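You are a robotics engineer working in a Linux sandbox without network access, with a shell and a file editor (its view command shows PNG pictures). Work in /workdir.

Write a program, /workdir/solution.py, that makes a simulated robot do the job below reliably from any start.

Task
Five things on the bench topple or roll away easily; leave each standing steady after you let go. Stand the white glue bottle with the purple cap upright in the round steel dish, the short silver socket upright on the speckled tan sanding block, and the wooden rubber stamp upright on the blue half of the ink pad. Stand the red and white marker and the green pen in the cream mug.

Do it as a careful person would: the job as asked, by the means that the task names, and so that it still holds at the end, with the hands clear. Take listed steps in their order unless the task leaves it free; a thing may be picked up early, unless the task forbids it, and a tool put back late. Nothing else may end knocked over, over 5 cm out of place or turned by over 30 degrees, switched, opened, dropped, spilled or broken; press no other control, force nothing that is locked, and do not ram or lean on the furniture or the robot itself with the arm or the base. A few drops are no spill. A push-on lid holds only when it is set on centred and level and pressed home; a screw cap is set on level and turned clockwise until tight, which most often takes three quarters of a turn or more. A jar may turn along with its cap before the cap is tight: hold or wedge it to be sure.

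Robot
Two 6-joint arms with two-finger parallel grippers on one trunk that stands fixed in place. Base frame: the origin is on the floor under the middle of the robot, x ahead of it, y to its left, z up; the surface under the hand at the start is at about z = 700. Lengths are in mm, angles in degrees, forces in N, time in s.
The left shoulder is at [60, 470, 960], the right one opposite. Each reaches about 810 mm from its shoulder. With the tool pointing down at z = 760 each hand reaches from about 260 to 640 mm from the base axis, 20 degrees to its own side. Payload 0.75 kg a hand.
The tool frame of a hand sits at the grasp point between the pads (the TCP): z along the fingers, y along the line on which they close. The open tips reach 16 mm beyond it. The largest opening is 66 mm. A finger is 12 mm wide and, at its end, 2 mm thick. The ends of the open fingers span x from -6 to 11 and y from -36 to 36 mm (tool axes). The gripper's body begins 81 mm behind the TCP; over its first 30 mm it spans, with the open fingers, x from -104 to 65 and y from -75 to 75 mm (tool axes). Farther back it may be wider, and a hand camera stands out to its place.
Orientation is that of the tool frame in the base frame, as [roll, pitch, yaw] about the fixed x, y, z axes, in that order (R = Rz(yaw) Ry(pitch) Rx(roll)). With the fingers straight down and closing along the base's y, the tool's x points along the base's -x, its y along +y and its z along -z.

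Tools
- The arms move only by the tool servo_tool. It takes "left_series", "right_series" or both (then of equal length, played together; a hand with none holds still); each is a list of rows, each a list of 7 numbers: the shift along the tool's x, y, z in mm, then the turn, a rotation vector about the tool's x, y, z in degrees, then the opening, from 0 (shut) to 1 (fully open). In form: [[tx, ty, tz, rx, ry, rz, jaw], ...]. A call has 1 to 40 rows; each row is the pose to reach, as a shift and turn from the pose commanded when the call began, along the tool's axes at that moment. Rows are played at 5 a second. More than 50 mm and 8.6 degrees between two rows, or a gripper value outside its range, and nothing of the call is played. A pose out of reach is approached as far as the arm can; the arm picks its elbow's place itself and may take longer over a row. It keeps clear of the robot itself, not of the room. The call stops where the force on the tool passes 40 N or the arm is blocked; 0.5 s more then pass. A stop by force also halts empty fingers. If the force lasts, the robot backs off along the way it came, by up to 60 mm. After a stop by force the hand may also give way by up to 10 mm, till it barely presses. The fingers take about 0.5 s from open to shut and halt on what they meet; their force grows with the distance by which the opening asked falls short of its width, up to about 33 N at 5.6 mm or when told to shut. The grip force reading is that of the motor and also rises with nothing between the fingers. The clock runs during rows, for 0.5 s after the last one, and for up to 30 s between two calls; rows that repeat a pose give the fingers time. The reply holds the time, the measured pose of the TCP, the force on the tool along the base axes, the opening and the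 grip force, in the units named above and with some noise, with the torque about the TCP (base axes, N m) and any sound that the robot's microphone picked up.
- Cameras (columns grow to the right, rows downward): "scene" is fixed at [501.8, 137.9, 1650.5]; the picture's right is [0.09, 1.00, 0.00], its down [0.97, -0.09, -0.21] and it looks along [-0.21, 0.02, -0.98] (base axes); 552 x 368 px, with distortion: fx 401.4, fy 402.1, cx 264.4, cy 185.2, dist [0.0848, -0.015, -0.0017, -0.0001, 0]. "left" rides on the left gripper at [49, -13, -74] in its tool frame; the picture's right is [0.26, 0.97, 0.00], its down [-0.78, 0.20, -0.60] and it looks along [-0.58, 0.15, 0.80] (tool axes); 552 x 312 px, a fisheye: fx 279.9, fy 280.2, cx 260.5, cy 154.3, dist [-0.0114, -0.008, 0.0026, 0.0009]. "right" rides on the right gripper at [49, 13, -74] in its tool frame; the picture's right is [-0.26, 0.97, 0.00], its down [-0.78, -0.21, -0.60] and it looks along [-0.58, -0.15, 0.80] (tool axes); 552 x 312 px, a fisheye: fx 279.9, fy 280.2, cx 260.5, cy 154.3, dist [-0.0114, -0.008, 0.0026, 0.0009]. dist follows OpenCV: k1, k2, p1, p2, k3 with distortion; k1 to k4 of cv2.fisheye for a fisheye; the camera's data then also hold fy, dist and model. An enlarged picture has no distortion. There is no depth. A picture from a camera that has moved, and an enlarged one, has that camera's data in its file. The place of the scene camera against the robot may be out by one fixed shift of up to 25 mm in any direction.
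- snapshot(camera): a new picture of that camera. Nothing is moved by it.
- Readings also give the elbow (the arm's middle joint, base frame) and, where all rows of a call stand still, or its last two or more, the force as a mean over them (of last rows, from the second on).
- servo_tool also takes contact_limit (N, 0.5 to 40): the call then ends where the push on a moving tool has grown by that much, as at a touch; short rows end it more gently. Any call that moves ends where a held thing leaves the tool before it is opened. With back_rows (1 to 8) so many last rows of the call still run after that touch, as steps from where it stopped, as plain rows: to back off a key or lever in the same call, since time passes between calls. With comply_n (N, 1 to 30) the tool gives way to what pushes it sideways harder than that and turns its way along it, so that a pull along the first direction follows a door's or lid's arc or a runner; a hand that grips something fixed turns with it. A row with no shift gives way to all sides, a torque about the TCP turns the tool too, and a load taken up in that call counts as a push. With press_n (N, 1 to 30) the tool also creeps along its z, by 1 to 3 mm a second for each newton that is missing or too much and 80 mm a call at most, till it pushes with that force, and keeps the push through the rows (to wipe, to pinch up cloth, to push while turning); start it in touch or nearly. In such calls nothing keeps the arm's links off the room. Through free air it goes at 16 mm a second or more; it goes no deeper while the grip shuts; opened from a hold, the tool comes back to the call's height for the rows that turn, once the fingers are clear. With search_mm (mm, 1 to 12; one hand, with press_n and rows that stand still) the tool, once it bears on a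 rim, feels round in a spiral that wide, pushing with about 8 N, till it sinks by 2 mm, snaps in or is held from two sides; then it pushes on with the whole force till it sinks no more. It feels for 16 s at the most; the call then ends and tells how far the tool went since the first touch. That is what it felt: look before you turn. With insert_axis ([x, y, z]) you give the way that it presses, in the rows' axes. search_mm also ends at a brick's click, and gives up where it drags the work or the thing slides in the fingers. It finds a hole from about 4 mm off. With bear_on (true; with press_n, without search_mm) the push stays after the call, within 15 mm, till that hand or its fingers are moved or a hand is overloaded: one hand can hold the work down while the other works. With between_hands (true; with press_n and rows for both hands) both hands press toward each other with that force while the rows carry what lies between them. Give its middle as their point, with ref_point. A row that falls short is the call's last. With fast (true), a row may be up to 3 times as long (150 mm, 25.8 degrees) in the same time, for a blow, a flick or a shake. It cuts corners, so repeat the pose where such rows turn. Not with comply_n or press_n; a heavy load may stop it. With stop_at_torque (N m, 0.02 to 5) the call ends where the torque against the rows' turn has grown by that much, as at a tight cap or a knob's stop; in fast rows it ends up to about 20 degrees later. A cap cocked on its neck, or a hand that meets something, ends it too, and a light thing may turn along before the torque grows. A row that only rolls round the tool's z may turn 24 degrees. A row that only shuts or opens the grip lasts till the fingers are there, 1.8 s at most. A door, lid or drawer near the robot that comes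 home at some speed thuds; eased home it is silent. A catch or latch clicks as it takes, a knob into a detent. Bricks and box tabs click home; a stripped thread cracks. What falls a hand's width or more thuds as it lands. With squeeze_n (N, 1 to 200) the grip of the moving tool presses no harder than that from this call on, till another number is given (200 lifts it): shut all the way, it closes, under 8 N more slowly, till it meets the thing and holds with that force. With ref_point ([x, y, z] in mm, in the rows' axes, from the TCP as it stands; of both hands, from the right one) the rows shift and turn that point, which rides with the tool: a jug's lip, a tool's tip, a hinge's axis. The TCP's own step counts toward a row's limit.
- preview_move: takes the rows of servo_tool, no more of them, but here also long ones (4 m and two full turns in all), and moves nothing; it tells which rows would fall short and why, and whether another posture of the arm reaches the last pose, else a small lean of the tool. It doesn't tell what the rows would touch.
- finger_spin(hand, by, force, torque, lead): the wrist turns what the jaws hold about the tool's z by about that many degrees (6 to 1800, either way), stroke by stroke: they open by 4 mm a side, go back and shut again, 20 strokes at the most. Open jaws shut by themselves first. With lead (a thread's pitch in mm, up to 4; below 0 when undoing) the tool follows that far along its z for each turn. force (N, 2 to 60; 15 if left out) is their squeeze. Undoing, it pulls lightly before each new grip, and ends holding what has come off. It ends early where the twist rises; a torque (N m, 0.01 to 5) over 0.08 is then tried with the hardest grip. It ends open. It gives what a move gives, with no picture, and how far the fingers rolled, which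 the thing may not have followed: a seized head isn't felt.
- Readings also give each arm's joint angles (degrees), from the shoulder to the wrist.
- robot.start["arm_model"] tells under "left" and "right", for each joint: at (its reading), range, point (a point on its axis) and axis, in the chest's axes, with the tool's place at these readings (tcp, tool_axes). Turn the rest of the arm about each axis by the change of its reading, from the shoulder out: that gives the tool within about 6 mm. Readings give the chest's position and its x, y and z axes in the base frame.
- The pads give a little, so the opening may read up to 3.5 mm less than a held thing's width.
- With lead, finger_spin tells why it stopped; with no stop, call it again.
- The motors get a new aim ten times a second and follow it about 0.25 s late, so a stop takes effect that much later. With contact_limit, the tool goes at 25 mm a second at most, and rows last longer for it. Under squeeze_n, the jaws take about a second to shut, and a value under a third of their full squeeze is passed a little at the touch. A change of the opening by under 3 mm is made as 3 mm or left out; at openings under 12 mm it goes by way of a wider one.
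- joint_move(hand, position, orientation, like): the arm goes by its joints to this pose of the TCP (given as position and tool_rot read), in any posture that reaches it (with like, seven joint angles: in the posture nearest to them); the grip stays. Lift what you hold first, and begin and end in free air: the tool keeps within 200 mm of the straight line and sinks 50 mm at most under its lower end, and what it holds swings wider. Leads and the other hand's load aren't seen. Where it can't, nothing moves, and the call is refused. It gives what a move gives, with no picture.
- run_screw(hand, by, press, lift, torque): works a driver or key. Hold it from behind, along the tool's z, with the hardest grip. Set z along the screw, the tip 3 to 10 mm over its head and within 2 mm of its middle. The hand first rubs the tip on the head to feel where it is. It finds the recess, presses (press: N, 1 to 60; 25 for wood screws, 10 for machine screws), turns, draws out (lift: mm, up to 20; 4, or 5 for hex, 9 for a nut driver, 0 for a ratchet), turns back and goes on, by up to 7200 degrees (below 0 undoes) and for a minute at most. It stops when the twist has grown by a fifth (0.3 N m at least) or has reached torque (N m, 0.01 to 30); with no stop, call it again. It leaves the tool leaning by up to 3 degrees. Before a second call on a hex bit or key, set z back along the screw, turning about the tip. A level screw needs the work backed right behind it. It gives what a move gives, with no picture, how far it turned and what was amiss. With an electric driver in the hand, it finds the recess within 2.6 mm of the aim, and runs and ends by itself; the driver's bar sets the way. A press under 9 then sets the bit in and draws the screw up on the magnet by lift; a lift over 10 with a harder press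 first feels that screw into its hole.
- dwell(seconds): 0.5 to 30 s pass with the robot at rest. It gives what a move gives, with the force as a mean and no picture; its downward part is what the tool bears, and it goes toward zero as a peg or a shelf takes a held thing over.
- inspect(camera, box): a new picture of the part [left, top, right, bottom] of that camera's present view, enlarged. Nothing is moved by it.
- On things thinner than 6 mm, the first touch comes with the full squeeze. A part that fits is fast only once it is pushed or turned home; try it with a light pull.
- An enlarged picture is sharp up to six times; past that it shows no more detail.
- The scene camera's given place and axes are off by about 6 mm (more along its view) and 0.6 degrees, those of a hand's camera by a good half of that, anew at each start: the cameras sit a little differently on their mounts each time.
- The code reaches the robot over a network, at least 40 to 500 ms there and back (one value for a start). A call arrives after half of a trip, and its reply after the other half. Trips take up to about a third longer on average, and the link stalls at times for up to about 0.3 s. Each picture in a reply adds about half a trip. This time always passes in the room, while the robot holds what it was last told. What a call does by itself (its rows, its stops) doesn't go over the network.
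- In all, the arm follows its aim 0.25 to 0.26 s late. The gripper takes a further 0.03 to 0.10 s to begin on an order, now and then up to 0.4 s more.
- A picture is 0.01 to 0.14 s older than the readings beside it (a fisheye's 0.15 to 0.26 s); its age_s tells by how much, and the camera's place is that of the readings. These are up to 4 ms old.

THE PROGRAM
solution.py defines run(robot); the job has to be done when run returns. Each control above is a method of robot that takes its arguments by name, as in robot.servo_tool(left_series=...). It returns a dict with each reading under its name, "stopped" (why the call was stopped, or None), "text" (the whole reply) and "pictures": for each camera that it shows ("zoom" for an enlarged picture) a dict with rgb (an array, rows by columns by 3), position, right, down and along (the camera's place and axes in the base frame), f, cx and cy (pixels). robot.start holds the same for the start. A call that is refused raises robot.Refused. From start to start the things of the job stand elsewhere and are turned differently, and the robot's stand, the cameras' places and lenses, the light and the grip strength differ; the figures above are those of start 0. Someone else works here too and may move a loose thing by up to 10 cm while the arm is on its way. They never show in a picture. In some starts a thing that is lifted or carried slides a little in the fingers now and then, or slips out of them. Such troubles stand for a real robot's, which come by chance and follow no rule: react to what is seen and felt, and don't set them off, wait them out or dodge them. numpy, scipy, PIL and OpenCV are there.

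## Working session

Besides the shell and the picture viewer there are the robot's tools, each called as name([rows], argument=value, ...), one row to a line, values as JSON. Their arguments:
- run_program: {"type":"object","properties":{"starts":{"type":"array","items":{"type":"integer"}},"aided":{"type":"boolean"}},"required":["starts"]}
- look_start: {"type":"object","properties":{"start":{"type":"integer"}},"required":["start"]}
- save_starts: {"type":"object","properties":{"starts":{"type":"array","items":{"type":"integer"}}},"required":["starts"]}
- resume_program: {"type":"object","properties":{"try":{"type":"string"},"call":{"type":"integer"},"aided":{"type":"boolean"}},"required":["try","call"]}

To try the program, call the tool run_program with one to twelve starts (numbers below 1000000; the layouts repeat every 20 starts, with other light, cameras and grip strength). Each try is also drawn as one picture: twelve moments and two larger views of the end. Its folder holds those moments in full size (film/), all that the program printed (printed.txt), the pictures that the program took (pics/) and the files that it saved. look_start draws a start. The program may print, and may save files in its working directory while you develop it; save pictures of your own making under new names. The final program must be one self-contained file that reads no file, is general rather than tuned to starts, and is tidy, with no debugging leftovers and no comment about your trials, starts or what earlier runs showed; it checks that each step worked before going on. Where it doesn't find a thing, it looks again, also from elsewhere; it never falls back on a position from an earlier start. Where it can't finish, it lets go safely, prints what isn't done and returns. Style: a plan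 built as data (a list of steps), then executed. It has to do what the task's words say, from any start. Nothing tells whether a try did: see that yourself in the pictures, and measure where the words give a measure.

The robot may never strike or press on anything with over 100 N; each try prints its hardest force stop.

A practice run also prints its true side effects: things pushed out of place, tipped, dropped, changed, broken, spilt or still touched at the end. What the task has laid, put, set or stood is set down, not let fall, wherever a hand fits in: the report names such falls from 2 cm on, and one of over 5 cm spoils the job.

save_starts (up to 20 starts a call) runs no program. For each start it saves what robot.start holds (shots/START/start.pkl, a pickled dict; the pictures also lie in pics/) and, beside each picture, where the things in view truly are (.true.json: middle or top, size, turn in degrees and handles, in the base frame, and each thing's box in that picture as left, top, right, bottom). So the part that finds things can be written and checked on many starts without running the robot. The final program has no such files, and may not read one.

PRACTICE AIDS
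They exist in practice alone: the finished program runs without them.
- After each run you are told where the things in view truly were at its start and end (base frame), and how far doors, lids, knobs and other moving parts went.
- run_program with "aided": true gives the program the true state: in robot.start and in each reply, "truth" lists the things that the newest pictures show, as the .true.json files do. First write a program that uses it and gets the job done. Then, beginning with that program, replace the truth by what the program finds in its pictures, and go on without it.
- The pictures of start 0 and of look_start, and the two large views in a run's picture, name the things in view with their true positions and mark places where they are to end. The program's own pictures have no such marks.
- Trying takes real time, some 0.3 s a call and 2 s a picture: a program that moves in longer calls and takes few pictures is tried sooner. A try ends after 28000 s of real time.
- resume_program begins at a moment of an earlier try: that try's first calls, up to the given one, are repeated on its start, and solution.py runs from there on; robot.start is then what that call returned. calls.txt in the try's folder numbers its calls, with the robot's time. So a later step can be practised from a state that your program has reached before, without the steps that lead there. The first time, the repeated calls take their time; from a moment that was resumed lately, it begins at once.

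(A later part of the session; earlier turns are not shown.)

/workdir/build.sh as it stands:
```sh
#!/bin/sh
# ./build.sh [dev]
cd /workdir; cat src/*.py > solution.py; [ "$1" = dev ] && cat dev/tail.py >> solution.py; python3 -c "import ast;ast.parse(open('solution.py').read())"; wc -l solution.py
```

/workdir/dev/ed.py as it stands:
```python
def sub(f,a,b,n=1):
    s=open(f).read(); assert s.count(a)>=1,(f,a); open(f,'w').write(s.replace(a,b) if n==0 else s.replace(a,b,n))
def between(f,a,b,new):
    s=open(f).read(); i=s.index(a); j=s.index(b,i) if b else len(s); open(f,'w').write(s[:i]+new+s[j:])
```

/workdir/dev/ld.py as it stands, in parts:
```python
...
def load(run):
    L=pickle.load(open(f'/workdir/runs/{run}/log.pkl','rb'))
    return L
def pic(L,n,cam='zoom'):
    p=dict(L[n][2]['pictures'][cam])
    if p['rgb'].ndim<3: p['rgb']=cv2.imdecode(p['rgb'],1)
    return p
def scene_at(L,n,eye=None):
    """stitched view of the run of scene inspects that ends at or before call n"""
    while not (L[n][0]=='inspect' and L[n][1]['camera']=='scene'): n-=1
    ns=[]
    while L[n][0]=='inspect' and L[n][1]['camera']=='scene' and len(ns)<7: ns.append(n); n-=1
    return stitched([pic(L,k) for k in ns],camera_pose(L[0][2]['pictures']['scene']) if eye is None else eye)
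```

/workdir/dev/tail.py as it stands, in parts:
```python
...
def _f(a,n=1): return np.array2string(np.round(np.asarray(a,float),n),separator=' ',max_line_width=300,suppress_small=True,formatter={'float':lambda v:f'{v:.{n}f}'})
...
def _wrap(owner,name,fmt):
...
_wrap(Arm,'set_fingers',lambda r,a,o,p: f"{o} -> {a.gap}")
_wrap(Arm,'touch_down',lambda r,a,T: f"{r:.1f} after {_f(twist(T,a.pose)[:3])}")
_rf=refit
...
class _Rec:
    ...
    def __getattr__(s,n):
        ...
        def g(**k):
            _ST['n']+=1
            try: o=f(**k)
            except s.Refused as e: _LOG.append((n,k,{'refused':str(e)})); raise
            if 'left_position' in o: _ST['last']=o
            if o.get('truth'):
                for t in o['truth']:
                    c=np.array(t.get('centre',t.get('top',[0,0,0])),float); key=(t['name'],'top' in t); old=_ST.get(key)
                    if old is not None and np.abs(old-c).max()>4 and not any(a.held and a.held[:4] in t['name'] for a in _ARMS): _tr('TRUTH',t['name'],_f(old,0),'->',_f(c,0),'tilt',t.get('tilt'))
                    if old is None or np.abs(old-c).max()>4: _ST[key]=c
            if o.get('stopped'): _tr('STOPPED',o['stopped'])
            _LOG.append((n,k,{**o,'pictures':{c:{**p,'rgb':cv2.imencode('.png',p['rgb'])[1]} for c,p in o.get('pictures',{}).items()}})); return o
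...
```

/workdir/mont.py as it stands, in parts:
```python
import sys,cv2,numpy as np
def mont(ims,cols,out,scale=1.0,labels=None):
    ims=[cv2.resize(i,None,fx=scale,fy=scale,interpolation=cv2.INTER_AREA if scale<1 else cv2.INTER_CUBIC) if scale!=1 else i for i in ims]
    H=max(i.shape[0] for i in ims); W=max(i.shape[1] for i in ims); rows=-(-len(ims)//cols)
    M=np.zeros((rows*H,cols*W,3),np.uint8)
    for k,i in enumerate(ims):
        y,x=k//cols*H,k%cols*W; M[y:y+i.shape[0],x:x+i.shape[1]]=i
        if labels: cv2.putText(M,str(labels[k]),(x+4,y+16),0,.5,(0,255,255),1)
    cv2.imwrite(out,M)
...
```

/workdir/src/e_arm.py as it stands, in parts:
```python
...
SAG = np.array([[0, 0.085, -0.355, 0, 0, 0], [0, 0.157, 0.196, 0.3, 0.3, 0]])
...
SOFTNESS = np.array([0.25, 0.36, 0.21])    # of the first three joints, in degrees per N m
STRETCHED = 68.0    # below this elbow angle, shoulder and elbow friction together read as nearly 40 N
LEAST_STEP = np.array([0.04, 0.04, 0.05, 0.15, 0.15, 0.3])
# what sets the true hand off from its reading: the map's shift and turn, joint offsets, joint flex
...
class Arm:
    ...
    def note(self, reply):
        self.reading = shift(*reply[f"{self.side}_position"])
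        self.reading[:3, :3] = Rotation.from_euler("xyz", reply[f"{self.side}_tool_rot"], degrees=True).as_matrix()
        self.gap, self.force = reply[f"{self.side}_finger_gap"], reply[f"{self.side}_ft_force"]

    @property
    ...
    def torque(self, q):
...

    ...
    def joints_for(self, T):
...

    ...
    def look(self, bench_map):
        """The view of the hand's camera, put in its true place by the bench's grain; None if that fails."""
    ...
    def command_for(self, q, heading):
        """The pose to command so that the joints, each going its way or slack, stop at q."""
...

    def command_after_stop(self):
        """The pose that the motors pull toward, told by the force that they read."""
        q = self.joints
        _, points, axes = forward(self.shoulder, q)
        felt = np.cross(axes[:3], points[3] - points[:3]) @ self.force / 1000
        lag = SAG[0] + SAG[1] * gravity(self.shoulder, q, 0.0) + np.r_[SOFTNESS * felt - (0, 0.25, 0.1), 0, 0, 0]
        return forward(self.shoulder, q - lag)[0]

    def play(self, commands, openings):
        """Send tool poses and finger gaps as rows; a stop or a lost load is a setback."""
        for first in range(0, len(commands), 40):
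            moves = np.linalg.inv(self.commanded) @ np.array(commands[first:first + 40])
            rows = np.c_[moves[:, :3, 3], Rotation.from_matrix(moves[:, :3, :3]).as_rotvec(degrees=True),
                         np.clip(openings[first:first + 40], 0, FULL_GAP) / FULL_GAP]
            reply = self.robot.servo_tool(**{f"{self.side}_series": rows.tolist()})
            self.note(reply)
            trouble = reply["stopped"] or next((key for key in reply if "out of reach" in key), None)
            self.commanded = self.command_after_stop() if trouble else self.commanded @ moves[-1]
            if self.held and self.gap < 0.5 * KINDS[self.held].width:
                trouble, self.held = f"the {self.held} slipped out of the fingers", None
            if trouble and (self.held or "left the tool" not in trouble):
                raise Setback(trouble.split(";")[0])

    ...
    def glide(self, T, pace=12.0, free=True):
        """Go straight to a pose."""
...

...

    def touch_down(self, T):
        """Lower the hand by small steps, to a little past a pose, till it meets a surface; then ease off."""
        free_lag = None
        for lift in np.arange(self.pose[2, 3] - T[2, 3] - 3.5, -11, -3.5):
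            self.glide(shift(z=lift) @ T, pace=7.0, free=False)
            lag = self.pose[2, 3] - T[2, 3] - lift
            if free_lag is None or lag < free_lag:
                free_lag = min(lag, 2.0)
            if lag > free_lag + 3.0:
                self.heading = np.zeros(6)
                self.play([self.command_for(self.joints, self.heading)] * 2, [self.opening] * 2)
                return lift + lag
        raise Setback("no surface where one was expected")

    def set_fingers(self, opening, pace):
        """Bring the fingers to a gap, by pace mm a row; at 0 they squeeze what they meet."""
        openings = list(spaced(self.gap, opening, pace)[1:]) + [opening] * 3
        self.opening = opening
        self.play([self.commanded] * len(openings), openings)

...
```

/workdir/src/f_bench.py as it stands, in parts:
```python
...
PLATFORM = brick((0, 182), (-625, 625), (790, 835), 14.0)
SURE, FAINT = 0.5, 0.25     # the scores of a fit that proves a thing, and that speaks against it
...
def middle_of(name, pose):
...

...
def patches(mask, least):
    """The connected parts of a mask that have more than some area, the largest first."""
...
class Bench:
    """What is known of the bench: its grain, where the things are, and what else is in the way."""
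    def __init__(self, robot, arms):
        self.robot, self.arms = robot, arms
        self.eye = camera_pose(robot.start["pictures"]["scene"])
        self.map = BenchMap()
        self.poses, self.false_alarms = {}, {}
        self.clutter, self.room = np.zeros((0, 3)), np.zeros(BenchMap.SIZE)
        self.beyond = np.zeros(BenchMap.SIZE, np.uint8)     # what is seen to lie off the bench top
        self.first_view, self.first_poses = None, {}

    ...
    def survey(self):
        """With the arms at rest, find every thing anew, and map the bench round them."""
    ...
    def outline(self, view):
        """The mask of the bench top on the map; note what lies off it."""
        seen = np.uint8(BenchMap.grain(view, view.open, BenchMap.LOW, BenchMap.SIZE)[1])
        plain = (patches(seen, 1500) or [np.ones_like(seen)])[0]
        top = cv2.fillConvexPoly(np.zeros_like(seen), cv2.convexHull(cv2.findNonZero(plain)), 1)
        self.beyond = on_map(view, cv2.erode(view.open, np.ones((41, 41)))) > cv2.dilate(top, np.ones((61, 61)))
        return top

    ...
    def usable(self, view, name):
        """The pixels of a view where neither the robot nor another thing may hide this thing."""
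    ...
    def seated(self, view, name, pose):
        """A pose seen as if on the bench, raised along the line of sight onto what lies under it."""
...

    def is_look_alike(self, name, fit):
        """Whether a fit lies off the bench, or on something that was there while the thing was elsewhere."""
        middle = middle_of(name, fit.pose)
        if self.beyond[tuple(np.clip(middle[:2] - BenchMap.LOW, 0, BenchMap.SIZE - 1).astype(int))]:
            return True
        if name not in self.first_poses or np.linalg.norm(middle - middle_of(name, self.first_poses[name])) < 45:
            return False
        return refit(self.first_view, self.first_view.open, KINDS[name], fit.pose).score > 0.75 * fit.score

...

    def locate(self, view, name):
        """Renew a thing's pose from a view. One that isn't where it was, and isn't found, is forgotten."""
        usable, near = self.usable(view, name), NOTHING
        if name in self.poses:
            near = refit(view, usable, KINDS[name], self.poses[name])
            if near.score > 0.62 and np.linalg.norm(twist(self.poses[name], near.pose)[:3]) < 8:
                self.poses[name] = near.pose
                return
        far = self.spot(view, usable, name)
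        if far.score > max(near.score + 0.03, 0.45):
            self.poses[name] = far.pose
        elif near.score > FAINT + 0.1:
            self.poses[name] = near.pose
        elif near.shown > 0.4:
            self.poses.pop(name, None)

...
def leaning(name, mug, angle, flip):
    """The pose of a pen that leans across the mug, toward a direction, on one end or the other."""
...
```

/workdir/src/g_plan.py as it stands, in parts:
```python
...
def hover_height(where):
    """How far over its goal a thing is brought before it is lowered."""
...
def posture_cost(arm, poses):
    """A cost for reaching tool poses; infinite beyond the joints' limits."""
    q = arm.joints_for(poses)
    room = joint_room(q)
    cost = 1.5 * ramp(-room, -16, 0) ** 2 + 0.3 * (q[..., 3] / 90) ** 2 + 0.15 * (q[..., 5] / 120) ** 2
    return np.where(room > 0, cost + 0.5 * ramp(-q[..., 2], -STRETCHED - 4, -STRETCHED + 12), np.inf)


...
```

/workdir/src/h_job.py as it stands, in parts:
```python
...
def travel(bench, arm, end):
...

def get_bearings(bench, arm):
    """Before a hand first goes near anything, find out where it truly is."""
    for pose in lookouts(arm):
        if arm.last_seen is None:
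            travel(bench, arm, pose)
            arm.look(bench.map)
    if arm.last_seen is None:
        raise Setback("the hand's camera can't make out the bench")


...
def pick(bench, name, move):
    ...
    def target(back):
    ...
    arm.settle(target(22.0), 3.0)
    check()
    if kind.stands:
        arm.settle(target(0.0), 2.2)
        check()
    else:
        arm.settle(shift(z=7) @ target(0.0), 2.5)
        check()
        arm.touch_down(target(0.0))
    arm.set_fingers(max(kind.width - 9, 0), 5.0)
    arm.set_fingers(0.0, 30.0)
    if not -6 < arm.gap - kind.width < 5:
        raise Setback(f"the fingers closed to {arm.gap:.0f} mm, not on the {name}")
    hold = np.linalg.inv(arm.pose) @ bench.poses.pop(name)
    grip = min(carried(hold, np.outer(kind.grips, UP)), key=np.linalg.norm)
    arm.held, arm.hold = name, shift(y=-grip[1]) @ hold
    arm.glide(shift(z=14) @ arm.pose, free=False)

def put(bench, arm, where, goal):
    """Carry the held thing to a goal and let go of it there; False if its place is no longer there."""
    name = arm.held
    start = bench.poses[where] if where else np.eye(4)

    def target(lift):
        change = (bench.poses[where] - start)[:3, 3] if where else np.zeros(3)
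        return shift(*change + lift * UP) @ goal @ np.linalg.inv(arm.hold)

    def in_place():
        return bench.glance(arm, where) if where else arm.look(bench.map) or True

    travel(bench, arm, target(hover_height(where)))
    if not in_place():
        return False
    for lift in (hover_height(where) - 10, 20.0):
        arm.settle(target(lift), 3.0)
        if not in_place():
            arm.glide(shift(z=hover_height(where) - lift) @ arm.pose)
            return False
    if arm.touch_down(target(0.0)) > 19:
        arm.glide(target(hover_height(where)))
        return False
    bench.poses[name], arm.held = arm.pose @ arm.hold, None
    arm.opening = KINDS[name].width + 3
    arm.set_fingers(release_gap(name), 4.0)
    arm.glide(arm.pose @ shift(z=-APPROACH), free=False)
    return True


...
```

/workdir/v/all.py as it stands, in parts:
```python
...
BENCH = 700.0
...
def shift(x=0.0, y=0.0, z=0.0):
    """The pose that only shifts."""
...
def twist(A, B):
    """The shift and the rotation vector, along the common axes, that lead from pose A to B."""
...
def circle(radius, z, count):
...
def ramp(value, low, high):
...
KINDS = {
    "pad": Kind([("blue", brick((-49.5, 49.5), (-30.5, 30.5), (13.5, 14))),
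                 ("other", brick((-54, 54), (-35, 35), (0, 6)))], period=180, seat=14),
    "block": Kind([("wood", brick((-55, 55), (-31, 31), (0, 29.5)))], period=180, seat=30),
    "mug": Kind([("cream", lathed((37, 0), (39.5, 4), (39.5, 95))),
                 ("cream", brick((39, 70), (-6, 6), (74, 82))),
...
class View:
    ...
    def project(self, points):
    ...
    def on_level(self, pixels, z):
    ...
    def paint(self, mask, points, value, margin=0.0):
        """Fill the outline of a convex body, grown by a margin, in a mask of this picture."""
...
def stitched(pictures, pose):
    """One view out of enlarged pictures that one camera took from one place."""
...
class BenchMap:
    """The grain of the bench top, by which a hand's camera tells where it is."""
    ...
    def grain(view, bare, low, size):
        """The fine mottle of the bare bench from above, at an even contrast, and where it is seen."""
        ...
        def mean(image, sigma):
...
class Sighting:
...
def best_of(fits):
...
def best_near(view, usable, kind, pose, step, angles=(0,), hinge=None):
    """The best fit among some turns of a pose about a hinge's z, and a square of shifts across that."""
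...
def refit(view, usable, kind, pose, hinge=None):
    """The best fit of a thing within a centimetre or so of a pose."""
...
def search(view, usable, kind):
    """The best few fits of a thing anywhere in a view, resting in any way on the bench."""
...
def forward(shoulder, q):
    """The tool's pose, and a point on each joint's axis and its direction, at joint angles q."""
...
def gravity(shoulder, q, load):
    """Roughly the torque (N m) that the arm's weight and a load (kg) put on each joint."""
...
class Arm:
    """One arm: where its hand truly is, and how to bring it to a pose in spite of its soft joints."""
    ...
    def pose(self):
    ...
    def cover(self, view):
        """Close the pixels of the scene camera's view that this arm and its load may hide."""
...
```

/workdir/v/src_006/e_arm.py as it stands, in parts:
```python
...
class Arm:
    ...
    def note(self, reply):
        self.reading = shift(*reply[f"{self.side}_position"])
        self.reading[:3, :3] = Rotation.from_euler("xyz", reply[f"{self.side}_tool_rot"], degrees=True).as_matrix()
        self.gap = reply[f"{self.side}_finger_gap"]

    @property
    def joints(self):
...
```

```bash
cd /workdir && python3 - <<'E'
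exec(open('dev/ed.py').read())
sub('src/f_bench.py','''        plain = (patches(seen, 1500) or [np.ones_like(seen)])[0]
''','''        plain = sum(patches(seen, 9000) or [np.ones_like(seen)])
''')
E
cat > t32.py <<'E'
exec(open('dev/ld.py').read())
for run in sys.argv[1:]:
    L=load(run); n=[i for i,l in enumerate(L) if l[0]=='inspect' and l[1]['camera']=='scene']; k=0
    while k+1<len(n) and n[k+1]==n[k]+1: k+=1
    class R: start=L[0][2]
    arms=[Arm(R,h) for h in ('left','right')]; B=Bench(R,arms)
    for a in arms: a.reading=a.rest
    for which in (0,1):
        v=stitched([pic(L,i) for i in n[:k+1]],B.eye) if which==0 else scene_at(L,n[-1],B.eye)
        v.paint(v.open,PLATFORM-(20,0,0),0)
        for a in arms: a.cover(v)
        B.scene_view=lambda about=None: v
        B.survey(); kind=KINDS['socket']; u=B.usable(v,'socket'); o=[]
        for f in search(v,u,kind):
            f=refit(v,u,kind,B.seated(v,'socket',f.pose))
            if f.score<.4: continue
            c=v.on_level(v.project(middle_of('socket',f.pose)),BENCH)[:2]
            seen=BenchMap.grain(v,u,c-40,(81,81))[1]; p=(circle(26,0,40)[:,:2]+40).astype(int)
            o.append(f"{f.score:.2f}/{f.shown:.1f} {f.pose[:3,3].round().astype(int).tolist()} pl{seen[tuple(p.T)].mean():.2f}")
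        print(run,which,' | '.join(o))
        if run[2]=='5': break
E
python3 t32.py 005_start1 005_start4 005_start7 005_start10 005_start13 005_start17 006_start0 007_start1 007_start2 007_start3 007_start4
```

```text
005_start1 0 0.84/1.0 [409, 100, 700] pl1.00 | 0.72/0.4 [153, -66, 700] pl0.12 | 0.62/1.0 [221, 45, 700] pl0.60 | 0.59/1.0 [593, -299, 700] pl0.45 | 0.56/1.0 [681, -256, 700] pl0.12 | 0.56/0.4 [560, 212, 700] pl0.22 | 0.55/0.5 [429, -673, 700] pl0.10 | 0.54/1.0 [230, 595, 700] pl0.28
005_start4 0 0.83/1.0 [328, 156, 700] pl1.00 | 0.56/0.4 [269, 44, 700] pl0.70 | 0.53/0.4 [230, -133, 700] pl0.35 | 0.50/1.0 [204, -385, 700] pl0.28 | 0.50/1.0 [657, 258, 700] pl0.47 | 0.50/1.0 [323, -307, 700] pl0.20 | 0.49/1.0 [201, -470, 700] pl0.32 | 0.49/1.0 [828, -115, 700] pl0.43
005_start7 0 0.94/1.0 [433, -193, 700] pl0.95 | 0.67/1.0 [250, -44, 700] pl0.62 | 0.60/0.4 [449, -271, 700] pl0.35 | 0.60/1.0 [254, 174, 700] pl0.45 | 0.51/1.0 [538, -405, 700] pl0.95 | 0.49/1.0 [180, -315, 700] pl0.25 | 0.49/0.4 [472, -54, 700] pl0.52 | 0.47/1.0 [203, 229, 700] pl0.00
005_start10 0 0.89/1.0 [345, -175, 700] pl1.00 | 0.55/1.0 [196, -353, 700] pl0.35 | 0.52/1.0 [187, 136, 700] pl0.28 | 0.49/0.5 [496, -506, 700] pl0.17 | 0.49/1.0 [656, 10, 700] pl0.55 | 0.48/1.0 [198, -249, 700] pl0.28 | 0.48/0.4 [321, -544, 700] pl0.32 | 0.48/1.0 [753, -26, 700] pl0.52
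005_start13 0 0.83/1.0 [488, 195, 700] pl0.55 | 0.59/1.0 [216, 59, 700] pl0.03 | 0.57/1.0 [215, 160, 700] pl0.00 | 0.57/1.0 [342, -586, 700] pl0.00 | 0.54/0.9 [224, -545, 700] pl0.00 | 0.50/0.5 [345, -645, 700] pl0.00 | 0.50/1.0 [294, -575, 700] pl0.00 | 0.50/1.0 [707, 305, 700] pl0.40
005_start17 0 0.89/1.0 [490, -168, 700] pl0.90 | 0.70/1.0 [459, -730, 700] pl0.05 | 0.62/1.0 [169, -140, 700] pl0.62 | 0.61/0.5 [658, -48, 700] pl0.38 | 0.56/1.0 [459, -713, 700] pl0.05 | 0.55/1.0 [166, -488, 700] pl0.32 | 0.54/0.4 [595, -66, 700] pl0.50 | 0.52/1.0 [257, -702, 700] pl0.00
006_start0 0 0.92/1.0 [398, 188, 700] pl1.00 | 0.70/1.0 [556, -343, 700] pl0.38 | 0.59/0.4 [132, 383, 700] pl0.32 | 0.55/0.4 [408, -22, 700] pl0.50 | 0.52/0.4 [721, 292, 700] pl0.22 | 0.52/1.0 [157, 686, 700] pl0.03 | 0.51/0.8 [197, -461, 700] pl0.00 | 0.50/0.5 [179, -467, 700] pl0.17
006_start0 1 0.95/0.5 [446, 144, 700] pl0.50 | 0.91/1.0 [617, 180, 730] pl0.00 | 0.70/1.0 [556, -343, 700] pl0.38 | 0.61/0.6 [408, 427, 714] pl0.15 | 0.54/1.0 [180, -133, 700] pl0.32 | 0.50/0.8 [198, -460, 700] pl0.00 | 0.49/1.0 [732, 719, 700] pl0.22 | 0.49/0.4 [720, 292, 700] pl0.32
007_start1 0 0.82/1.0 [409, 100, 700] pl1.00 | 0.76/0.5 [153, -66, 700] pl0.12 | 0.59/1.0 [593, -298, 700] pl0.45 | 0.58/1.0 [221, 45, 700] pl0.62 | 0.57/1.0 [681, -256, 700] pl0.12 | 0.54/0.5 [430, -674, 700] pl0.08 | 0.53/1.0 [215, -109, 700] pl0.10 | 0.62/1.0 [921, -191, 700] pl0.00
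007_start1 1 0.91/1.0 [583, 163, 730] pl0.00 | 0.67/0.4 [153, -66, 700] pl0.12 | 0.60/0.5 [461, 405, 714] pl0.00 | 0.60/1.0 [593, -298, 700] pl0.45 | 0.58/1.0 [681, -256, 700] pl0.12 | 0.59/0.5 [505, 26, 714] pl0.22 | 0.57/1.0 [229, 595, 700] pl0.28 | 0.56/1.0 [221, 45, 700] pl0.60
007_start2 0 0.90/1.0 [313, 43, 700] pl1.00 | 0.65/0.4 [336, 159, 700] pl0.55 | 0.60/1.0 [713, 511, 700] pl0.60 | 0.54/1.0 [825, 554, 700] pl0.17 | 0.53/0.4 [375, -59, 700] pl0.57 | 0.51/1.0 [657, 685, 700] pl0.50 | 0.51/1.0 [472, -189, 700] pl0.95 | 0.47/1.0 [267, -390, 700] pl0.00
007_start2 1 0.90/1.0 [313, 43, 700] pl1.00 | 0.76/0.4 [442, 179, 700] pl0.17 | 0.63/1.0 [824, 554, 700] pl0.20 | 0.62/1.0 [712, 511, 700] pl0.47 | 0.58/0.4 [374, -58, 700] pl0.60 | 0.58/0.4 [230, -64, 700] pl0.57 | 0.52/1.0 [657, 685, 700] pl0.43 | 0.50/0.7 [479, 266, 714] pl0.10
007_start3 0 0.93/1.0 [393, -162, 700] pl0.85 | 0.69/1.0 [488, -716, 700] pl0.20 | 0.58/1.0 [489, -736, 700] pl0.20 | 0.58/1.0 [359, -511, 700] pl0.32 | 0.53/1.0 [555, -640, 700] pl0.30 | 0.52/0.4 [515, 78, 700] pl0.50 | 0.50/1.0 [239, -656, 700] pl0.00 | 0.50/0.5 [129, 350, 700] pl0.03
007_start3 1 0.93/1.0 [554, -121, 730] pl0.00 | 0.71/1.0 [488, -716, 700] pl0.17 | 0.58/1.0 [490, -736, 700] pl0.20 | 0.50/0.8 [357, 202, 714] pl0.20 | 0.50/1.0 [358, -510, 700] pl0.32 | 0.49/1.0 [191, -602, 700] pl0.00 | 0.49/1.0 [239, -656, 700] pl0.00 | 0.49/0.5 [450, 53, 700] pl0.43
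007_start4 0 0.83/1.0 [328, 156, 700] pl1.00 | 0.53/1.0 [657, 253, 700] pl0.55 | 0.50/1.0 [323, -307, 700] pl0.20 | 0.49/1.0 [478, -188, 700] pl0.95 | 0.49/1.0 [828, -115, 700] pl0.43 | 0.49/1.0 [246, -613, 700] pl0.00 | 0.49/1.0 [232, -584, 700] pl0.00 | 0.49/1.0 [205, -386, 700] pl0.28
007_start4 1 0.93/1.0 [554, 108, 730] pl0.00 | 0.79/0.5 [483, -2, 714] pl0.35 | 0.58/1.0 [657, 254, 700] pl0.47 | 0.50/0.5 [504, -81, 714] pl0.08 | 0.51/1.0 [201, -471, 700] pl0.32 | 0.51/1.0 [231, -583, 700] pl0.00 | 0.50/1.0 [204, -385, 700] pl0.28 | 0.49/0.8 [336, 395, 714] pl0.10
```

```bash
cd /workdir && cp -r src v/src_007 && python3 - <<'E'
exec(open('dev/ed.py').read())
F='src/f_bench.py'
between(F,'    def is_look_alike(','    def locate(','''    def credit(self, view, usable, name, fit):
        """How far a fit is to be trusted: less if it is partly hidden or proved false, not at all if it
        lies off the bench, or on something that was there while the thing was elsewhere."""
        kind, middle = KINDS[name], middle_of(name, fit.pose)
        if self.beyond[tuple(np.clip(middle[:2] - BenchMap.LOW, 0, BenchMap.SIZE - 1).astype(int))]:
            return 0.0
        if (name in self.first_poses and np.linalg.norm(middle - middle_of(name, self.first_poses[name])) > 45
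                and refit(self.first_view, self.first_view.open, kind, fit.pose).score > 0.75 * fit.score):
            return 0.0
        credit = min(1, 0.55 + fit.shown / 2) * (0.7 if self.was_false_alarm(name, middle) else 1)
        if name == "socket":    # any small round edge resembles it, but it stands free
            corner = view.on_level(view.project(middle), BENCH)[:2] - 40
            plain = BenchMap.grain(view, usable, corner, (81, 81))[1][tuple(np.int32(circle(26, 0, 40) + 40).T[:2])]
            credit *= fit.shown * (1 if fit.pose[2, 3] > BENCH + 20 else 0.55 + 0.4 * plain.mean())
        return credit

    def was_false_alarm(self, name, middle):
        return any(np.linalg.norm(middle - place) < 12 for place in self.false_alarms[name])

    def forget(self, name):
        """Give up a thing's pose, and mistrust that place from now on."""
        self.false_alarms[name].append(middle_of(name, self.poses.pop(name)))

    def spot(self, view, usable, name):
        """The best fit of a thing anywhere in a view: on the bench, on another thing or in the mug."""
        kind = KINDS[name]
        fits = [refit(view, usable, kind, self.seated(view, name, fit.pose)) for fit in search(view, usable, kind)]
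        fits = [Sighting(fit.pose, fit.score * self.credit(view, usable, name, fit), fit.shown)
                for fit in fits if fit.score > FAINT]
        if not kind.stands and "mug" in self.poses:
            fit = best_of(best_near(view, usable, kind, leaning(name, self.poses["mug"], angle, flip), 1.5)
                          for angle in range(0, 360, 8) for flip in (False, True))
            fits.append(Sighting(fit.pose, 1.7 * fit.score, fit.shown))     # the mug shades and crowds it
        return best_of(fits)

''')
sub(F,"self.poses, self.false_alarms = {}, {}","self.poses, self.false_alarms = {}, {name: [] for name in KINDS}")
sub(F,"if far.score > max(near.score + 0.03, 0.45):","if far.score > max(near.score + 0.03, 0.56 if name == \"socket\" else 0.45):")
E
grep -n "false_alarms\|is_look_alike" src/*.py t2*.py | head; sed -n '/def glance/,/def obstacles/p' src/f_bench.py
```

```text
src/f_bench.py:30:        self.poses, self.false_alarms = {}, {name: [] for name in KINDS}
src/f_bench.py:156:        return any(np.linalg.norm(middle - place) < 12 for place in self.false_alarms[name])
src/f_bench.py:160:        self.false_alarms[name].append(middle_of(name, self.poses.pop(name)))
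src/f_bench.py:217:        if from_above or np.linalg.norm(self.false_alarms.get(name, 0) - middle) < 5:
src/f_bench.py:227:            self.false_alarms[name] = middle
t27.py:15:        sc=[(round(float(f.score*min(1,.55+f.shown/2)),2),np.linalg.norm(middle_of(name,f.pose)-middle_of(name,B.poses.get(name,DOWN)))<30,middle_of(name,f.pose)[:2].round().astype(int).tolist()) for f in fits if not B.is_look_alike(name,f)]
    def glance(self, arm, name):
        """Look from a hand, and from above if need be; tell whether a thing is still in its place."""
        view = arm.look(self.map)
        here = view and self.verdict(view, name)
        if here:
            return True
        middle = middle_of(name, self.poses[name])
        above = self.scene_view(middle)
        from_above = self.verdict(above, name)
        if from_above or np.linalg.norm(self.false_alarms.get(name, 0) - middle) < 5:
            return True
        gone = here is False or from_above is False
        for each in filter(None, (above, view)):
            fit = self.spot(each, self.usable(each, name), name)
            away = np.linalg.norm(middle_of(name, fit.pose) - middle)
            if fit.score > (SURE if gone else 0.65) and away < 140:
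                self.poses[name] = fit.pose
                return away < 9
        if gone:
            self.false_alarms[name] = middle
            del self.poses[name]
        return not gone

    def obstacles(self, arm, without=()):
```

```bash
cd /workdir && python3 - <<'E'
exec(open('dev/ed.py').read())
F='src/f_bench.py'
between(F,'    def credit(','    def spot(','''    def credit(self, view, usable, name, fit):
        """How far a fit is to be trusted: less if it is partly hidden, and not at all if it lies off the
        bench, or on something that was there while the thing was elsewhere."""
        middle = middle_of(name, fit.pose)
        if self.beyond[tuple(np.clip(middle[:2] - BenchMap.LOW, 0, BenchMap.SIZE - 1).astype(int))]:
            return 0.0
        if (name in self.first_poses and np.linalg.norm(middle - middle_of(name, self.first_poses[name])) > 45
                and refit(self.first_view, self.first_view.open, KINDS[name], fit.pose).score > 0.75 * fit.score):
            return 0.0
        if name != "socket":
            return min(1, 0.55 + fit.shown / 2)
        corner = view.on_level(view.project(middle), BENCH)[:2] - 40   # many round edges are like it, but it stands free
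        plain = BenchMap.grain(view, usable, corner, (81, 81))[1][tuple(np.int32(circle(26, 0, 40) + 40).T[:2])]
        return fit.shown * (0.8 if fit.pose[2, 3] > BENCH + 20 else 0.45 + 0.35 * plain.mean())

''')
sub(F,"self.poses, self.false_alarms = {}, {name: [] for name in KINDS}","self.poses, self.false_alarms = {}, {}")
sub(F,"if far.score > max(near.score + 0.03, 0.56 if name == \"socket\" else 0.45):","if far.score > max(near.score + 0.03, 0.45):")

A='src/e_arm.py'
sub(A,'''        self.gap, self.force = reply[f"{self.side}_finger_gap"], reply[f"{self.side}_ft_force"]
''','''        self.gap = reply[f"{self.side}_finger_gap"]
        self.force = reply.get(f"{self.side}_mean force", reply[f"{self.side}_ft_force"])
''')
between(A,'    def command_after_stop(','    def play(','''    def felt(self):
        """The torques (N m) from outside on the first three joints, friction included, as the force reads."""
        _, points, axes = forward(self.shoulder, self.joints)
        return np.cross(axes[:3], points[3] - points[:3]) @ self.force / 1000

    def command_after_stop(self):
        """The pose that the motors pull toward, told by the force that they read."""
        q = self.joints
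        give = np.r_[SOFTNESS * self.felt() - (0, 0.25, 0.1), 0, 0, 0]
        return forward(self.shoulder, q - SAG[0] - SAG[1] * gravity(self.shoulder, q, 0.0) - give)[0]

''')
between(A,'    def touch_down(','    def set_fingers(','''    def touch_down(self, T, depth):
        """Lower the hand by the shoulder, in small steps, till it stalls on a surface, and ease off.
        Give its height over a pose, or None if it met nothing down to some depth under that."""
        start, q = self.pose, self.joints
        _, points, axes = forward(self.shoulder, q)
        way = np.cross(axes[1], points[3] - points[1])
        weight = (self.torque(q) - gravity(self.shoulder, q, 0.0))[1]
        heights, met = [start[2, 3] - T[2, 3]] * 2, False
        for drop in np.arange(3, heights[0] + depth + 20, 3):
            aim = self.joints_for(shift(*-drop * way / way[2]) @ start)
            aim[2] = q[2]
            self.heading = np.sign(aim - q) * (np.abs(aim - q) > LEAST_STEP)
            self.play([self.command_for(aim, self.heading)] * 3, [self.opening] * 3)
            heights.append(self.pose[2, 3] - T[2, 3])
            met = heights[-3] - heights[-1] < 3.5 and weight - self.felt()[1] > TOUCH
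            if met or heights[-1] < -depth:
                break
        self.heading = np.zeros(6)
        self.play([self.command_for(self.joints, self.heading)] * 2, [self.opening] * 2)
        return heights[-1] if met else None

''')
sub(A,"LEAST_STEP =","TOUCH = 3.8         # a torque (N m) against the shoulder that is more than its friction\nLEAST_STEP =")

J='src/h_job.py'
sub(J,'''        arm.touch_down(target(0.0))
''','''        arm.touch_down(target(0.0), 5.0)
''')
sub(J,'''    if arm.touch_down(target(0.0)) > 19:
        arm.glide(target(hover_height(where)))
        return False
    bench.poses[name], arm.held = arm.pose @ arm.hold, None
''','''    height = arm.touch_down(target(0.0), 6.0 if where == "mug" else 9.0)
    if (where != "mug") if height is None else height > 19:
        arm.glide(target(hover_height(where)))
        return False
    bench.poses[name], arm.held = shift(*(arm.pose @ arm.hold - goal)[:2, 3]) @ goal, None
''')
sub(J,'''            travel(bench, arm, pose)
            view = arm.look(bench.map)
            for name in names if view else ():
''','''            view = look_from(bench, arm, pose)
            for name in names if view else ():
''')
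sub(J,'''def get_bearings(bench, arm):''','''def look_from(bench, arm, pose):
    """The view of a hand's camera from a pose; None if there is no clear way there."""
    try:
        travel(bench, arm, pose)
    except Setback:
        return None
    return arm.look(bench.map)


def get_bearings(bench, arm):''')
sub(J,'''            travel(bench, arm, pose)
            arm.look(bench.map)
''','''            look_from(bench, arm, pose)
''')
sub('src/g_plan.py',"cost + 0.5 * ramp(-q[..., 2], -STRETCHED - 4, -STRETCHED + 12)","cost + ramp(-q[..., 2], -STRETCHED - 6, -STRETCHED + 16)")
T='dev/tail.py'
sub(T,'''lambda r,a,T: f"{r:.1f} after {_f(twist(T,a.pose)[:3])}")''','''lambda r,a,T,d: f"{r if r is None else round(r,1)} after {_f(twist(T,a.pose)[:3])}")
_wrap(Arm,'felt',lambda r,a: f"{_f(r)} z {a.pose[2,3]:.1f}")''')
sub(T,"for t in o['truth']:\n","for t in o['truth']:\n                    if 'screw' in t['name'] and 'plate' in t['name']: continue\n")
sub('t27.py',"f.score*min(1,.55+f.shown/2)","f.score*B.credit(v,u,name,f)")
sub('t27.py'," for f in fits if not B.is_look_alike(name,f)]"," for f in fits]")
E
python3 t27.py 007_start2 005_start13 006_start0 2>&1 | tail; cat t19.py; time python3 t19.py | cut -c1-230
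```

```text
007_start2 pad 0.83/0 blo 0.86/0.38 mug 0.69/0.0 dis 0.84/0.25 bot 0.88/0.0 sta 0.93/0.0 mar 0.82/0.33 pen 0.73/0.59[228, 317] soc 0.72/0.0 23
005_start13 pad 0.91/0 blo 0.84/0.0 mug 0.68/0.0 dis 0.87/0.0 bot 0.91/0.0 sta 0.93/0.0 mar 0.76/0.4 pen 0.75/0.61[268, 339] soc 0.53/0.0 24
006_start0 pad 0.89/0 blo 0.91/0.32 mug 0.76/0.0 dis 0.83/0.0 bot 0.82/0.0 sta 0.93/0.0 mar 0.7/0.11 pen 0.77/0.62[306, 213] soc 0.74/0.15 25
exec(open('dev/ld.py').read())
import json
def layout(i):
    ts=[]
    for c in ['scene','left','right']: ts+=json.load(open(f'shots/{i}/pics/000_{c}.true.json'))['things']
    T=truth(ts); P={}
    if 'dish' not in T: T['dish']=(np.array([665,113,714.]),0,0)
    for n,(c,y,_) in T.items():
        P[n]=shift(c[0],c[1],700)@(turn(z=y+90*(1 if n=='marker' else -1))@KINDS[n].rests[0] if not KINDS[n].stands else turn(z=y))
    return P
def desc(arm,T):
    q=arm.joints_for(T); z=T[:3,2]; return f"t{np.degrees(np.arccos(-z[2]))*(1 if T[2,0]<=0 else -1):.0f} m{joint_room(q):.0f}"
if __name__=='__main__':
  for i in map(int,sys.argv[1:]) if sys.argv[1:] else range(20):
    class R: start=pickle.load(open(f'shots/{i}/start.pkl','rb'))
    arms=[Arm(R,h) for h in ('left','right')]; B=Bench(R,arms); B.poses=layout(i); B.room[130:500,300:1200]=99; o=[]; t=time.time()
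    for name,where in PLAN:
      for rep in range(2):
        try: m,w=plan_move(B,name,where)
        except Setback as e: o.append(f'{name} FAIL'); break
        a=m.arm; g=B.poses[name]@np.linalg.inv(m.hold); p=m.goal@np.linalg.inv(m.hold); r=''
        try:
            a.reading=a.rest; a.held=None; a.opening=m.opening; route(a,B.obstacles(a),g@shift(z=-APPROACH))
            a.reading=shift(z=14)@g; a.held=name; a.hold=m.hold; B.poses.pop(name); a.opening=0; legs=route(a,B.obstacles(a),shift(z=hover_height(w))@p)
            r=f" h{max(carried(forward(a.shoulder,l)[0]@m.hold,KINDS[name].cloud)[...,2].min(1).max() for l in legs)-700:.0f}"
            a.held=None; B.poses[name]=m.goal; a.opening=release_gap(name); a.reading=p@shift(z=-APPROACH); route(a,B.obstacles(a),a.rest)
        except Setback as e: r=' NOROUTE'+str(a.held)
        a.held=None
        B.poses[name]=m.goal
        if w=='mug': d=m.goal[:3,2]*np.sign(m.goal[2,2]); B.poses[name]=leaning(name,B.poses['mug'],np.degrees(np.arctan2(d[1],d[0])),m.goal[2,2]<0)
        o.append(f"{name[:3]} {a.side[0]} {m.cost:.1f} {desc(a,g)}>{desc(a,p)}{r}{'' if w else ' RELAY'}")
        if w: break
    print(i,' | '.join(o),round(time.time()-t))
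0 bot l 1.4 t44 m18>t44 m13 h130 | soc l 2.0 t24 m19>t24 m8 h164 | sta l 0.7 t24 m14>t24 m12 h56 | mar l 1.8 t23 m17>t-50 m16 h182 | pen l 3.6 t25 m14>t-62 m17 h154 4
1 bot l 1.4 t44 m20>t44 m15 h130 | soc l 2.2 t24 m16>t24 m6 h164 | sta l 0.1 t14 m18>t14 m17 h54 | mar l 1.5 t30 m14>t-42 m20 h182 | pen l 3.8 t25 m12>t-62 m18 h184 4
2 bot r 0.7 t34 m22>t34 m19 h100 | soc l 1.3 t24 m11>t24 m11 h130 | sta l 0.2 t14 m15>t14 m21 h54 | mar l 2.7 t12 m16>t-65 m14 h182 | pen l 3.9 t25 m14>t-50 m20 h183 4
3 bot r 0.0 t4 m33>t4 m31 h78 | soc r 2.7 t14 m21>t14 m6 h130 | sta l 0.4 t24 m18>t24 m22 h54 | mar r 2.1 t15 m20>t-57 m14 h182 | pen l 4.2 t8 m18>t-76 m12 h155 4
4 bot r 0.7 t34 m35>t34 m18 h130 | soc l 1.3 t24 m24>t24 m11 h164 | sta l 0.5 t14 m14>t14 m14 h58 | mar l 1.8 t25 m17>t-50 m15 h182 | pen l 4.3 t18 m11>t-69 m8 h166 4
5 bot r 0.5 t24 m21>t24 m21 h70 RELAY | bot l 2.2 t44 m22>t44 m9 h130 | soc l 0.4 t24 m20>t24 m16 h170 | sta l 0.0 t4 m24>t4 m20 h54 | mar l 3.9 t25 m9>t-58 m18 h224 | pen l 4.1 t15 m7>t-69 m17 h154 5
6 bot r 0.7 t34 m41>t34 m18 h130 | soc l 2.0 t24 m17>t24 m10 h170 | sta l 0.3 t14 m18>t14 m22 h54 | mar l 4.5 t25 m17>t-58 m19 h182 | pen l 3.7 t8 m25>t-76 m15 h182 4
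7 bot r 0.1 t14 m23>t14 m29 h78 | soc r 2.2 t34 m13>t34 m7 h130 | sta l 1.9 t34 m6>t34 m17 h54 | mar r 1.8 t31 m16>t-42 m21 h182 | pen r 3.1 t30 m11>t-54 m16 h184 4
8 bot l 1.4 t44 m19>t44 m14 h100 | soc l 3.2 t24 m13>t24 m9 h170 | sta l 0.1 t4 m24>t4 m20 h54 | mar l 1.8 t23 m20>t-50 m17 h182 | pen l 3.0 t30 m16>t-42 m29 h184 4
9 bot r 0.1 t14 m19>t14 m29 h100 | soc r 5.7 t24 m10>t24 m2 h224 | sta l 0.5 t24 m14>t24 m14 h54 | mar r 1.8 t30 m15>t-42 m21 h182 | pen l 3.9 t30 m11>t-54 m10 h154 4
10 bot r 0.0 t4 m19>t4 m35 h73 | soc r 0.6 t24 m20>t24 m16 h100 | sta l 0.9 t34 m12>t34 m16 h84 | mar r 1.5 t38 m13>t-35 m22 h222 | pen r 4.8 t18 m20>t-69 m28 h184 5
11 bot r 0.0 t4 m31>t4 m35 h79 | soc r 0.4 t24 m24>t24 m16 h100 | sta l 3.5 t44 m1>t44 m18 h114 | mar r 1.9 t31 m22>t-42 m21 h182 | pen r 3.1 t45 m13>t-27 m22 h224 4
12 bot r 0.1 t14 m18>t14 m29 h100 | soc r 2.0 t34 m24>t34 m7 h130 | sta l 0.8 t34 m13>t34 m24 h84 | mar r 1.6 t30 m24>t-42 m22 h152 | pen l 3.1 t23 m12>t-61 m18 h176 4
13 bot l 0.9 t34 m18>t34 m19 h74 | soc l 5.2 t14 m5>t14 m2 h74 | sta l 0.2 t4 m16>t4 m23 h54 | mar l 1.9 t15 m20>t-57 m15 h182 | pen l 3.9 t25 m15>t-62 m15 h184 3
14 bot r 0.0 t4 m17>t4 m31 h76 | soc r 1.1 t24 m15>t24 m11 h224 | sta l 0.5 t24 m15>t24 m33 h84 | mar r 2.1 t31 m16>t-42 m21 h182 | pen r 3.2 t30 m19>t-54 m15 h184 4
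15 bot r 0.0 t4 m20>t4 m31 h74 | soc r 1.1 t24 m12>t24 m11 h164 | sta l 1.7 t34 m7>t34 m23 h84 | mar r 1.7 t45 m14>t-39 m20 h183 | pen l 5.3 t25 m14>t-50 m16 h190 4
16 bot l 1.4 t44 m16>t44 m13 h130 | soc l 1.9 t24 m17>t24 m8 h164 | sta l 0.7 t24 m14>t24 m12 h56 | mar l 1.5 t30 m21>t-42 m19 h152 | pen l 3.7 t25 m16>t-62 m20 h154 4
17 bot r 0.3 t14 m14>t14 m31 h164 | soc r 1.6 t4 m10>t4 m9 h74 | sta r 1.6 t34 m10>t34 m10 h54 | mar r 1.7 t39 m14>t-35 m23 h166 | pen r 4.6 t0 m21>t-84 m21 h184 4
18 bot r 0.0 t4 m30>t4 m31 h100 | soc r 1.3 t24 m22>t24 m11 h164 | sta l 2.8 t34 m7>t34 m9 h60 | mar r 4.9 t21 m7>t-66 m28 h152 | pen l 5.4 t53 m7>t-31 m14 h154 3
19 bot r 0.2 t14 m17>t14 m24 h77 | soc r 1.8 t34 m15>t34 m6 h100 | sta l 1.4 t34 m10>t34 m17 h54 | mar r 2.0 t23 m15>t-50 m14 h152 | pen l 4.0 t25 m17>t-50 m24 h223 4
real	1m21.923s
user	1m20.579s
sys	0m0.311s
```

```bash
cd /workdir && ./build.sh dev
```

```text
1614 solution.py
```

run_program(starts=[5,6,7,8], aided=true)

```text
start 5: the program ran to its end; ended at 1148 s after 502 calls; force stops 0; side effects: none; picture: runs/008_start5/film.png
truly, at the start (base frame, mm): glue bottle middle [570.0, -139.0, 787.0], turned -161.0 degrees; screw dish top [665.0, 113.0, 714.0], turned -45.0 degrees; 19 mm socket middle [403.0, 103.0, 714.0], turned 160.0 degrees; sanding block middle [601.0, 247.0, 715.0], turned -45.0 degrees; rubber stamp middle [436.0, 322.0, 739.0], turned -30.0 degrees; ink pad top [356.0, 278.0, 714.0], turned 127.0 degrees; marker pen middle [431.0, -6.0, 709.0], turned 27.0 degrees; mug middle [484.0, 192.0, 747.0], turned -67.0 degrees; pen middle [294.0, 103.0, 705.0], turned -24.0 degrees; ink pad middle [327.0, 256.0, 708.0], turned 127.0 degrees; height lever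 rod middle [557.0, 519.0, 708.0], turned -58.0 degrees; cross-head screwdriver middle [670.0, 466.0, 711.0], turned 23.0 degrees
truly, at the end (base frame, mm): glue bottle middle [666.0, 113.0, 801.0], turned -122.0 degrees; 19 mm socket middle [603.0, 247.0, 744.0], turned 131.0 degrees; sanding block middle [601.0, 247.0, 715.0], turned -45.0 degrees; rubber stamp middle [358.0, 276.0, 753.0], turned -53.0 degrees; ink pad top [356.0, 278.0, 714.0], turned 127.0 degrees; marker pen middle [473.0, 193.0, 771.0], turned 53.0 degrees; mug middle [484.0, 192.0, 747.0], turned -67.0 degrees; pen middle [453.0, 203.0, 773.0], turned -109.0 degrees
truly, parts that move: spray bottle trigger turns from 0 (shut) to 20 (open) degrees: -0 at the start, -0 to -0 on the way, -0 at the end; parts drawer slides from 0 (shut) to 330 (open) mm: 0 at the start, 0 to 0 on the way, 0 at the end; spare castor wheel turns from 0 (shut) to 360 (open) degrees: -0 at the start, -0 to -0 on the way, -0 at the end; tool drawer slides from 0 (shut) to 330 (open) mm: 0 at the start, 0 to 0 on the way, 0 at the end
pen to mug: can't find the pen
pen to mug: can't find the pen
pen to mug: can't find the pen
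pen to mug: can't find the pen
pen to mug: can't find the pen
pen to mug: can't find the pen
not done: the pen isn't standing on or in the mug
calls 502 time 1146.5 real 1603

start 6: the program ran to its end; ended at 529 s after 253 calls; force stops 0; side effects: none; picture: runs/008_start6/film.png
truly, at the start (base frame, mm): glue bottle middle [308.0, -159.0, 787.0], turned -89.0 degrees; screw dish top [500.0, -40.0, 714.0], turned -90.0 degrees; 19 mm socket middle [342.0, 59.0, 714.0], turned 178.0 degrees; sanding block middle [550.0, 100.0, 715.0], turned -90.0 degrees; rubber stamp middle [538.0, 210.0, 739.0], turned 150.0 degrees; ink pad top [307.0, 434.0, 714.0], turned -103.0 degrees; marker pen middle [237.0, -31.0, 709.0], turned -85.0 degrees; mug middle [428.0, 143.0, 747.0], turned 174.0 degrees; pen middle [272.0, 179.0, 705.0], turned -161.0 degrees; spray bottle trigger middle [494.0, -266.0, 925.0], turned to -0.0 degrees (shut 0.0, open 20.0); steel parts dish middle [500.0, -40.0, 721.0], turned -90.0 degrees; spray bottle middle [530.0, -260.0, 835.0], turned 10.0 degrees; spare plate screw middle [494.0, -142.0, 704.0], turned -70.0 degrees; spare plate screw middle [478.0, -204.0, 704.0], turned 170.0 degrees; spare plate screw middle [524.0, -158.0, 704.0], turned 40.0 degrees; ink pad middle [342.0, 426.0, 708.0], turned -103.0 degrees
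truly, at the end (base frame, mm): glue bottle middle [505.0, -36.0, 801.0], turned -21.0 degrees; screw dish top [500.0, -40.0, 714.0], turned -90.0 degrees; 19 mm socket middle [549.0, 99.0, 744.0], turned 120.0 degrees; sanding block middle [550.0, 100.0, 715.0], turned -90.0 degrees; rubber stamp middle [309.0, 431.0, 753.0], turned 76.0 degrees; ink pad top [307.0, 434.0, 714.0], turned -103.0 degrees; marker pen middle [444.0, 124.0, 772.0], turned 78.0 degrees; mug middle [428.0, 143.0, 747.0], turned 174.0 degrees; pen middle [432.0, 136.0, 767.0], turned 79.0 degrees
truly, parts that move: spray bottle trigger turns from 0 (shut) to 20 (open) degrees: -0 at the start, -0 to -0 on the way, -0 at the end; spare castor wheel turns from 0 (shut) to 360 (open) degrees: -0 at the start, -0 to -0 on the way, -0 at the end; parts drawer slides from 0 (shut) to 330 (open) mm: 0 at the start, 0 to 0 on the way, 0 at the end; raised staple slides from 0 (shut) to 4 (open) mm: 0 at the start, 0 to 0 on the way, 0 at the end; tool drawer slides from 0 (shut) to 330 (open) mm: 0 at the start, 0 to 0 on the way, 0 at the end
marker to mug: the marker isn't where it was
done: all five things stand in their places
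calls 253 time 527.0 real 908

start 7: the program ran to its end; ended at 610 s after 268 calls; force stops 0; side effects: none; picture: runs/008_start7/film.png
truly, at the start (base frame, mm): glue bottle middle [414.0, -279.0, 787.0], turned 20.0 degrees; screw dish top [550.0, -240.0, 714.0], turned -90.0 degrees; 19 mm socket middle [423.0, -181.0, 714.0], turned -107.0 degrees; sanding block middle [600.0, -100.0, 715.0], turned -90.0 degrees; rubber stamp middle [575.0, 55.0, 739.0], turned 122.0 degrees; ink pad top [471.0, 133.0, 714.0], turned 92.0 degrees; marker pen middle [298.0, -234.0, 709.0], turned 94.0 degrees; mug middle [417.0, -75.0, 747.0], turned -177.0 degrees; pen middle [399.0, -2.0, 705.0], turned 4.0 degrees; spray bottle trigger middle [544.0, -466.0, 925.0], turned to -0.0 degrees (shut 0.0, open 20.0); ink pad middle [435.0, 131.0, 708.0], turned 92.0 degrees; spray bottle middle [580.0, -460.0, 835.0], turned 10.0 degrees; spare plate screw middle [544.0, -342.0, 704.0], turned -70.0 degrees; steel parts dish middle [550.0, -240.0, 721.0], turned -90.0 degrees; spare plate screw middle [528.0, -404.0, 704.0], turned 170.0 degrees; spare plate screw middle [574.0, -358.0, 704.0], turned 40.0 degrees
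truly, at the end (base frame, mm): glue bottle middle [554.0, -239.0, 801.0], turned 11.0 degrees; screw dish top [550.0, -240.0, 714.0], turned -90.0 degrees; 19 mm socket middle [599.0, -100.0, 744.0], turned -90.0 degrees; sanding block middle [600.0, -100.0, 715.0], turned -90.0 degrees; rubber stamp middle [470.0, 132.0, 753.0], turned 92.0 degrees; ink pad top [471.0, 133.0, 714.0], turned 92.0 degrees; marker pen middle [422.0, -64.0, 772.0], turned -47.0 degrees; mug middle [417.0, -75.0, 747.0], turned -176.0 degrees; pen middle [439.0, -61.0, 766.0], turned -57.0 degrees
truly, parts that move: spray bottle trigger turns from 0 (shut) to 20 (open) degrees: -0 at the start, -0 to -0 on the way, -0 at the end; parts drawer slides from 0 (shut) to 330 (open) mm: 0 at the start, 0 to 0 on the way, 0 at the end; spare castor wheel turns from 0 (shut) to 360 (open) degrees: -0 at the start, -0 to -0 on the way, -0 at the end; tool drawer slides from 0 (shut) to 330 (open) mm: 0 at the start, 0 to 0 on the way, 0 at the end
marker to mug: the marker isn't where it was
done: all five things stand in their places
calls 268 time 606.5 real 984

start 8: the program ran to its end; ended at 529 s after 256 calls; force stops 0; side effects: none; picture: runs/008_start8/film.png
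truly, at the start (base frame, mm): glue bottle middle [349.0, -73.0, 787.0], turned -34.0 degrees; screw dish top [550.0, 10.0, 714.0], turned -90.0 degrees; 19 mm socket middle [388.0, 130.0, 714.0], turned 137.0 degrees; sanding block middle [600.0, 150.0, 715.0], turned -90.0 degrees; rubber stamp middle [526.0, 344.0, 739.0], turned -61.0 degrees; ink pad top [387.0, 359.0, 714.0], turned 56.0 degrees; marker pen middle [377.0, 79.0, 709.0], turned -4.0 degrees; mug middle [486.0, 184.0, 747.0], turned 176.0 degrees; pen middle [283.0, 200.0, 705.0], turned -110.0 degrees; spray bottle trigger middle [544.0, -216.0, 925.0], turned to -0.0 degrees (shut 0.0, open 20.0); ink pad middle [357.0, 379.0, 708.0], turned 56.0 degrees; spray bottle middle [580.0, -210.0, 835.0], turned 10.0 degrees; steel parts dish middle [550.0, 10.0, 721.0], turned -90.0 degrees; spare plate screw middle [528.0, -154.0, 704.0], turned 170.0 degrees
truly, at the end (base frame, mm): glue bottle middle [551.0, 11.0, 801.0], turned -2.0 degrees; 19 mm socket middle [593.0, 163.0, 744.0], turned 61.0 degrees; sanding block middle [600.0, 150.0, 715.0], turned -90.0 degrees; rubber stamp middle [392.0, 357.0, 753.0], turned -125.0 degrees; ink pad top [387.0, 359.0, 714.0], turned 56.0 degrees; marker pen middle [516.0, 182.0, 769.0], turned -136.0 degrees; mug middle [486.0, 184.0, 747.0], turned 176.0 degrees; pen middle [499.0, 175.0, 765.0], turned 78.0 degrees
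truly, parts that move: spray bottle trigger turns from 0 (shut) to 20 (open) degrees: -0 at the start, -0 to -0 on the way, -0 at the end; parts drawer slides from 0 (shut) to 330 (open) mm: 0 at the start, 0 to 0 on the way, 0 at the end; spare castor wheel turns from 0 (shut) to 360 (open) degrees: -0 at the start, -0 to -0 on the way, -0 at the end; tool drawer slides from 0 (shut) to 330 (open) mm: 0 at the start, 0 to 0 on the way, 0 at the end
done: all five things stand in their places
calls 256 time 525.6 real 876
```

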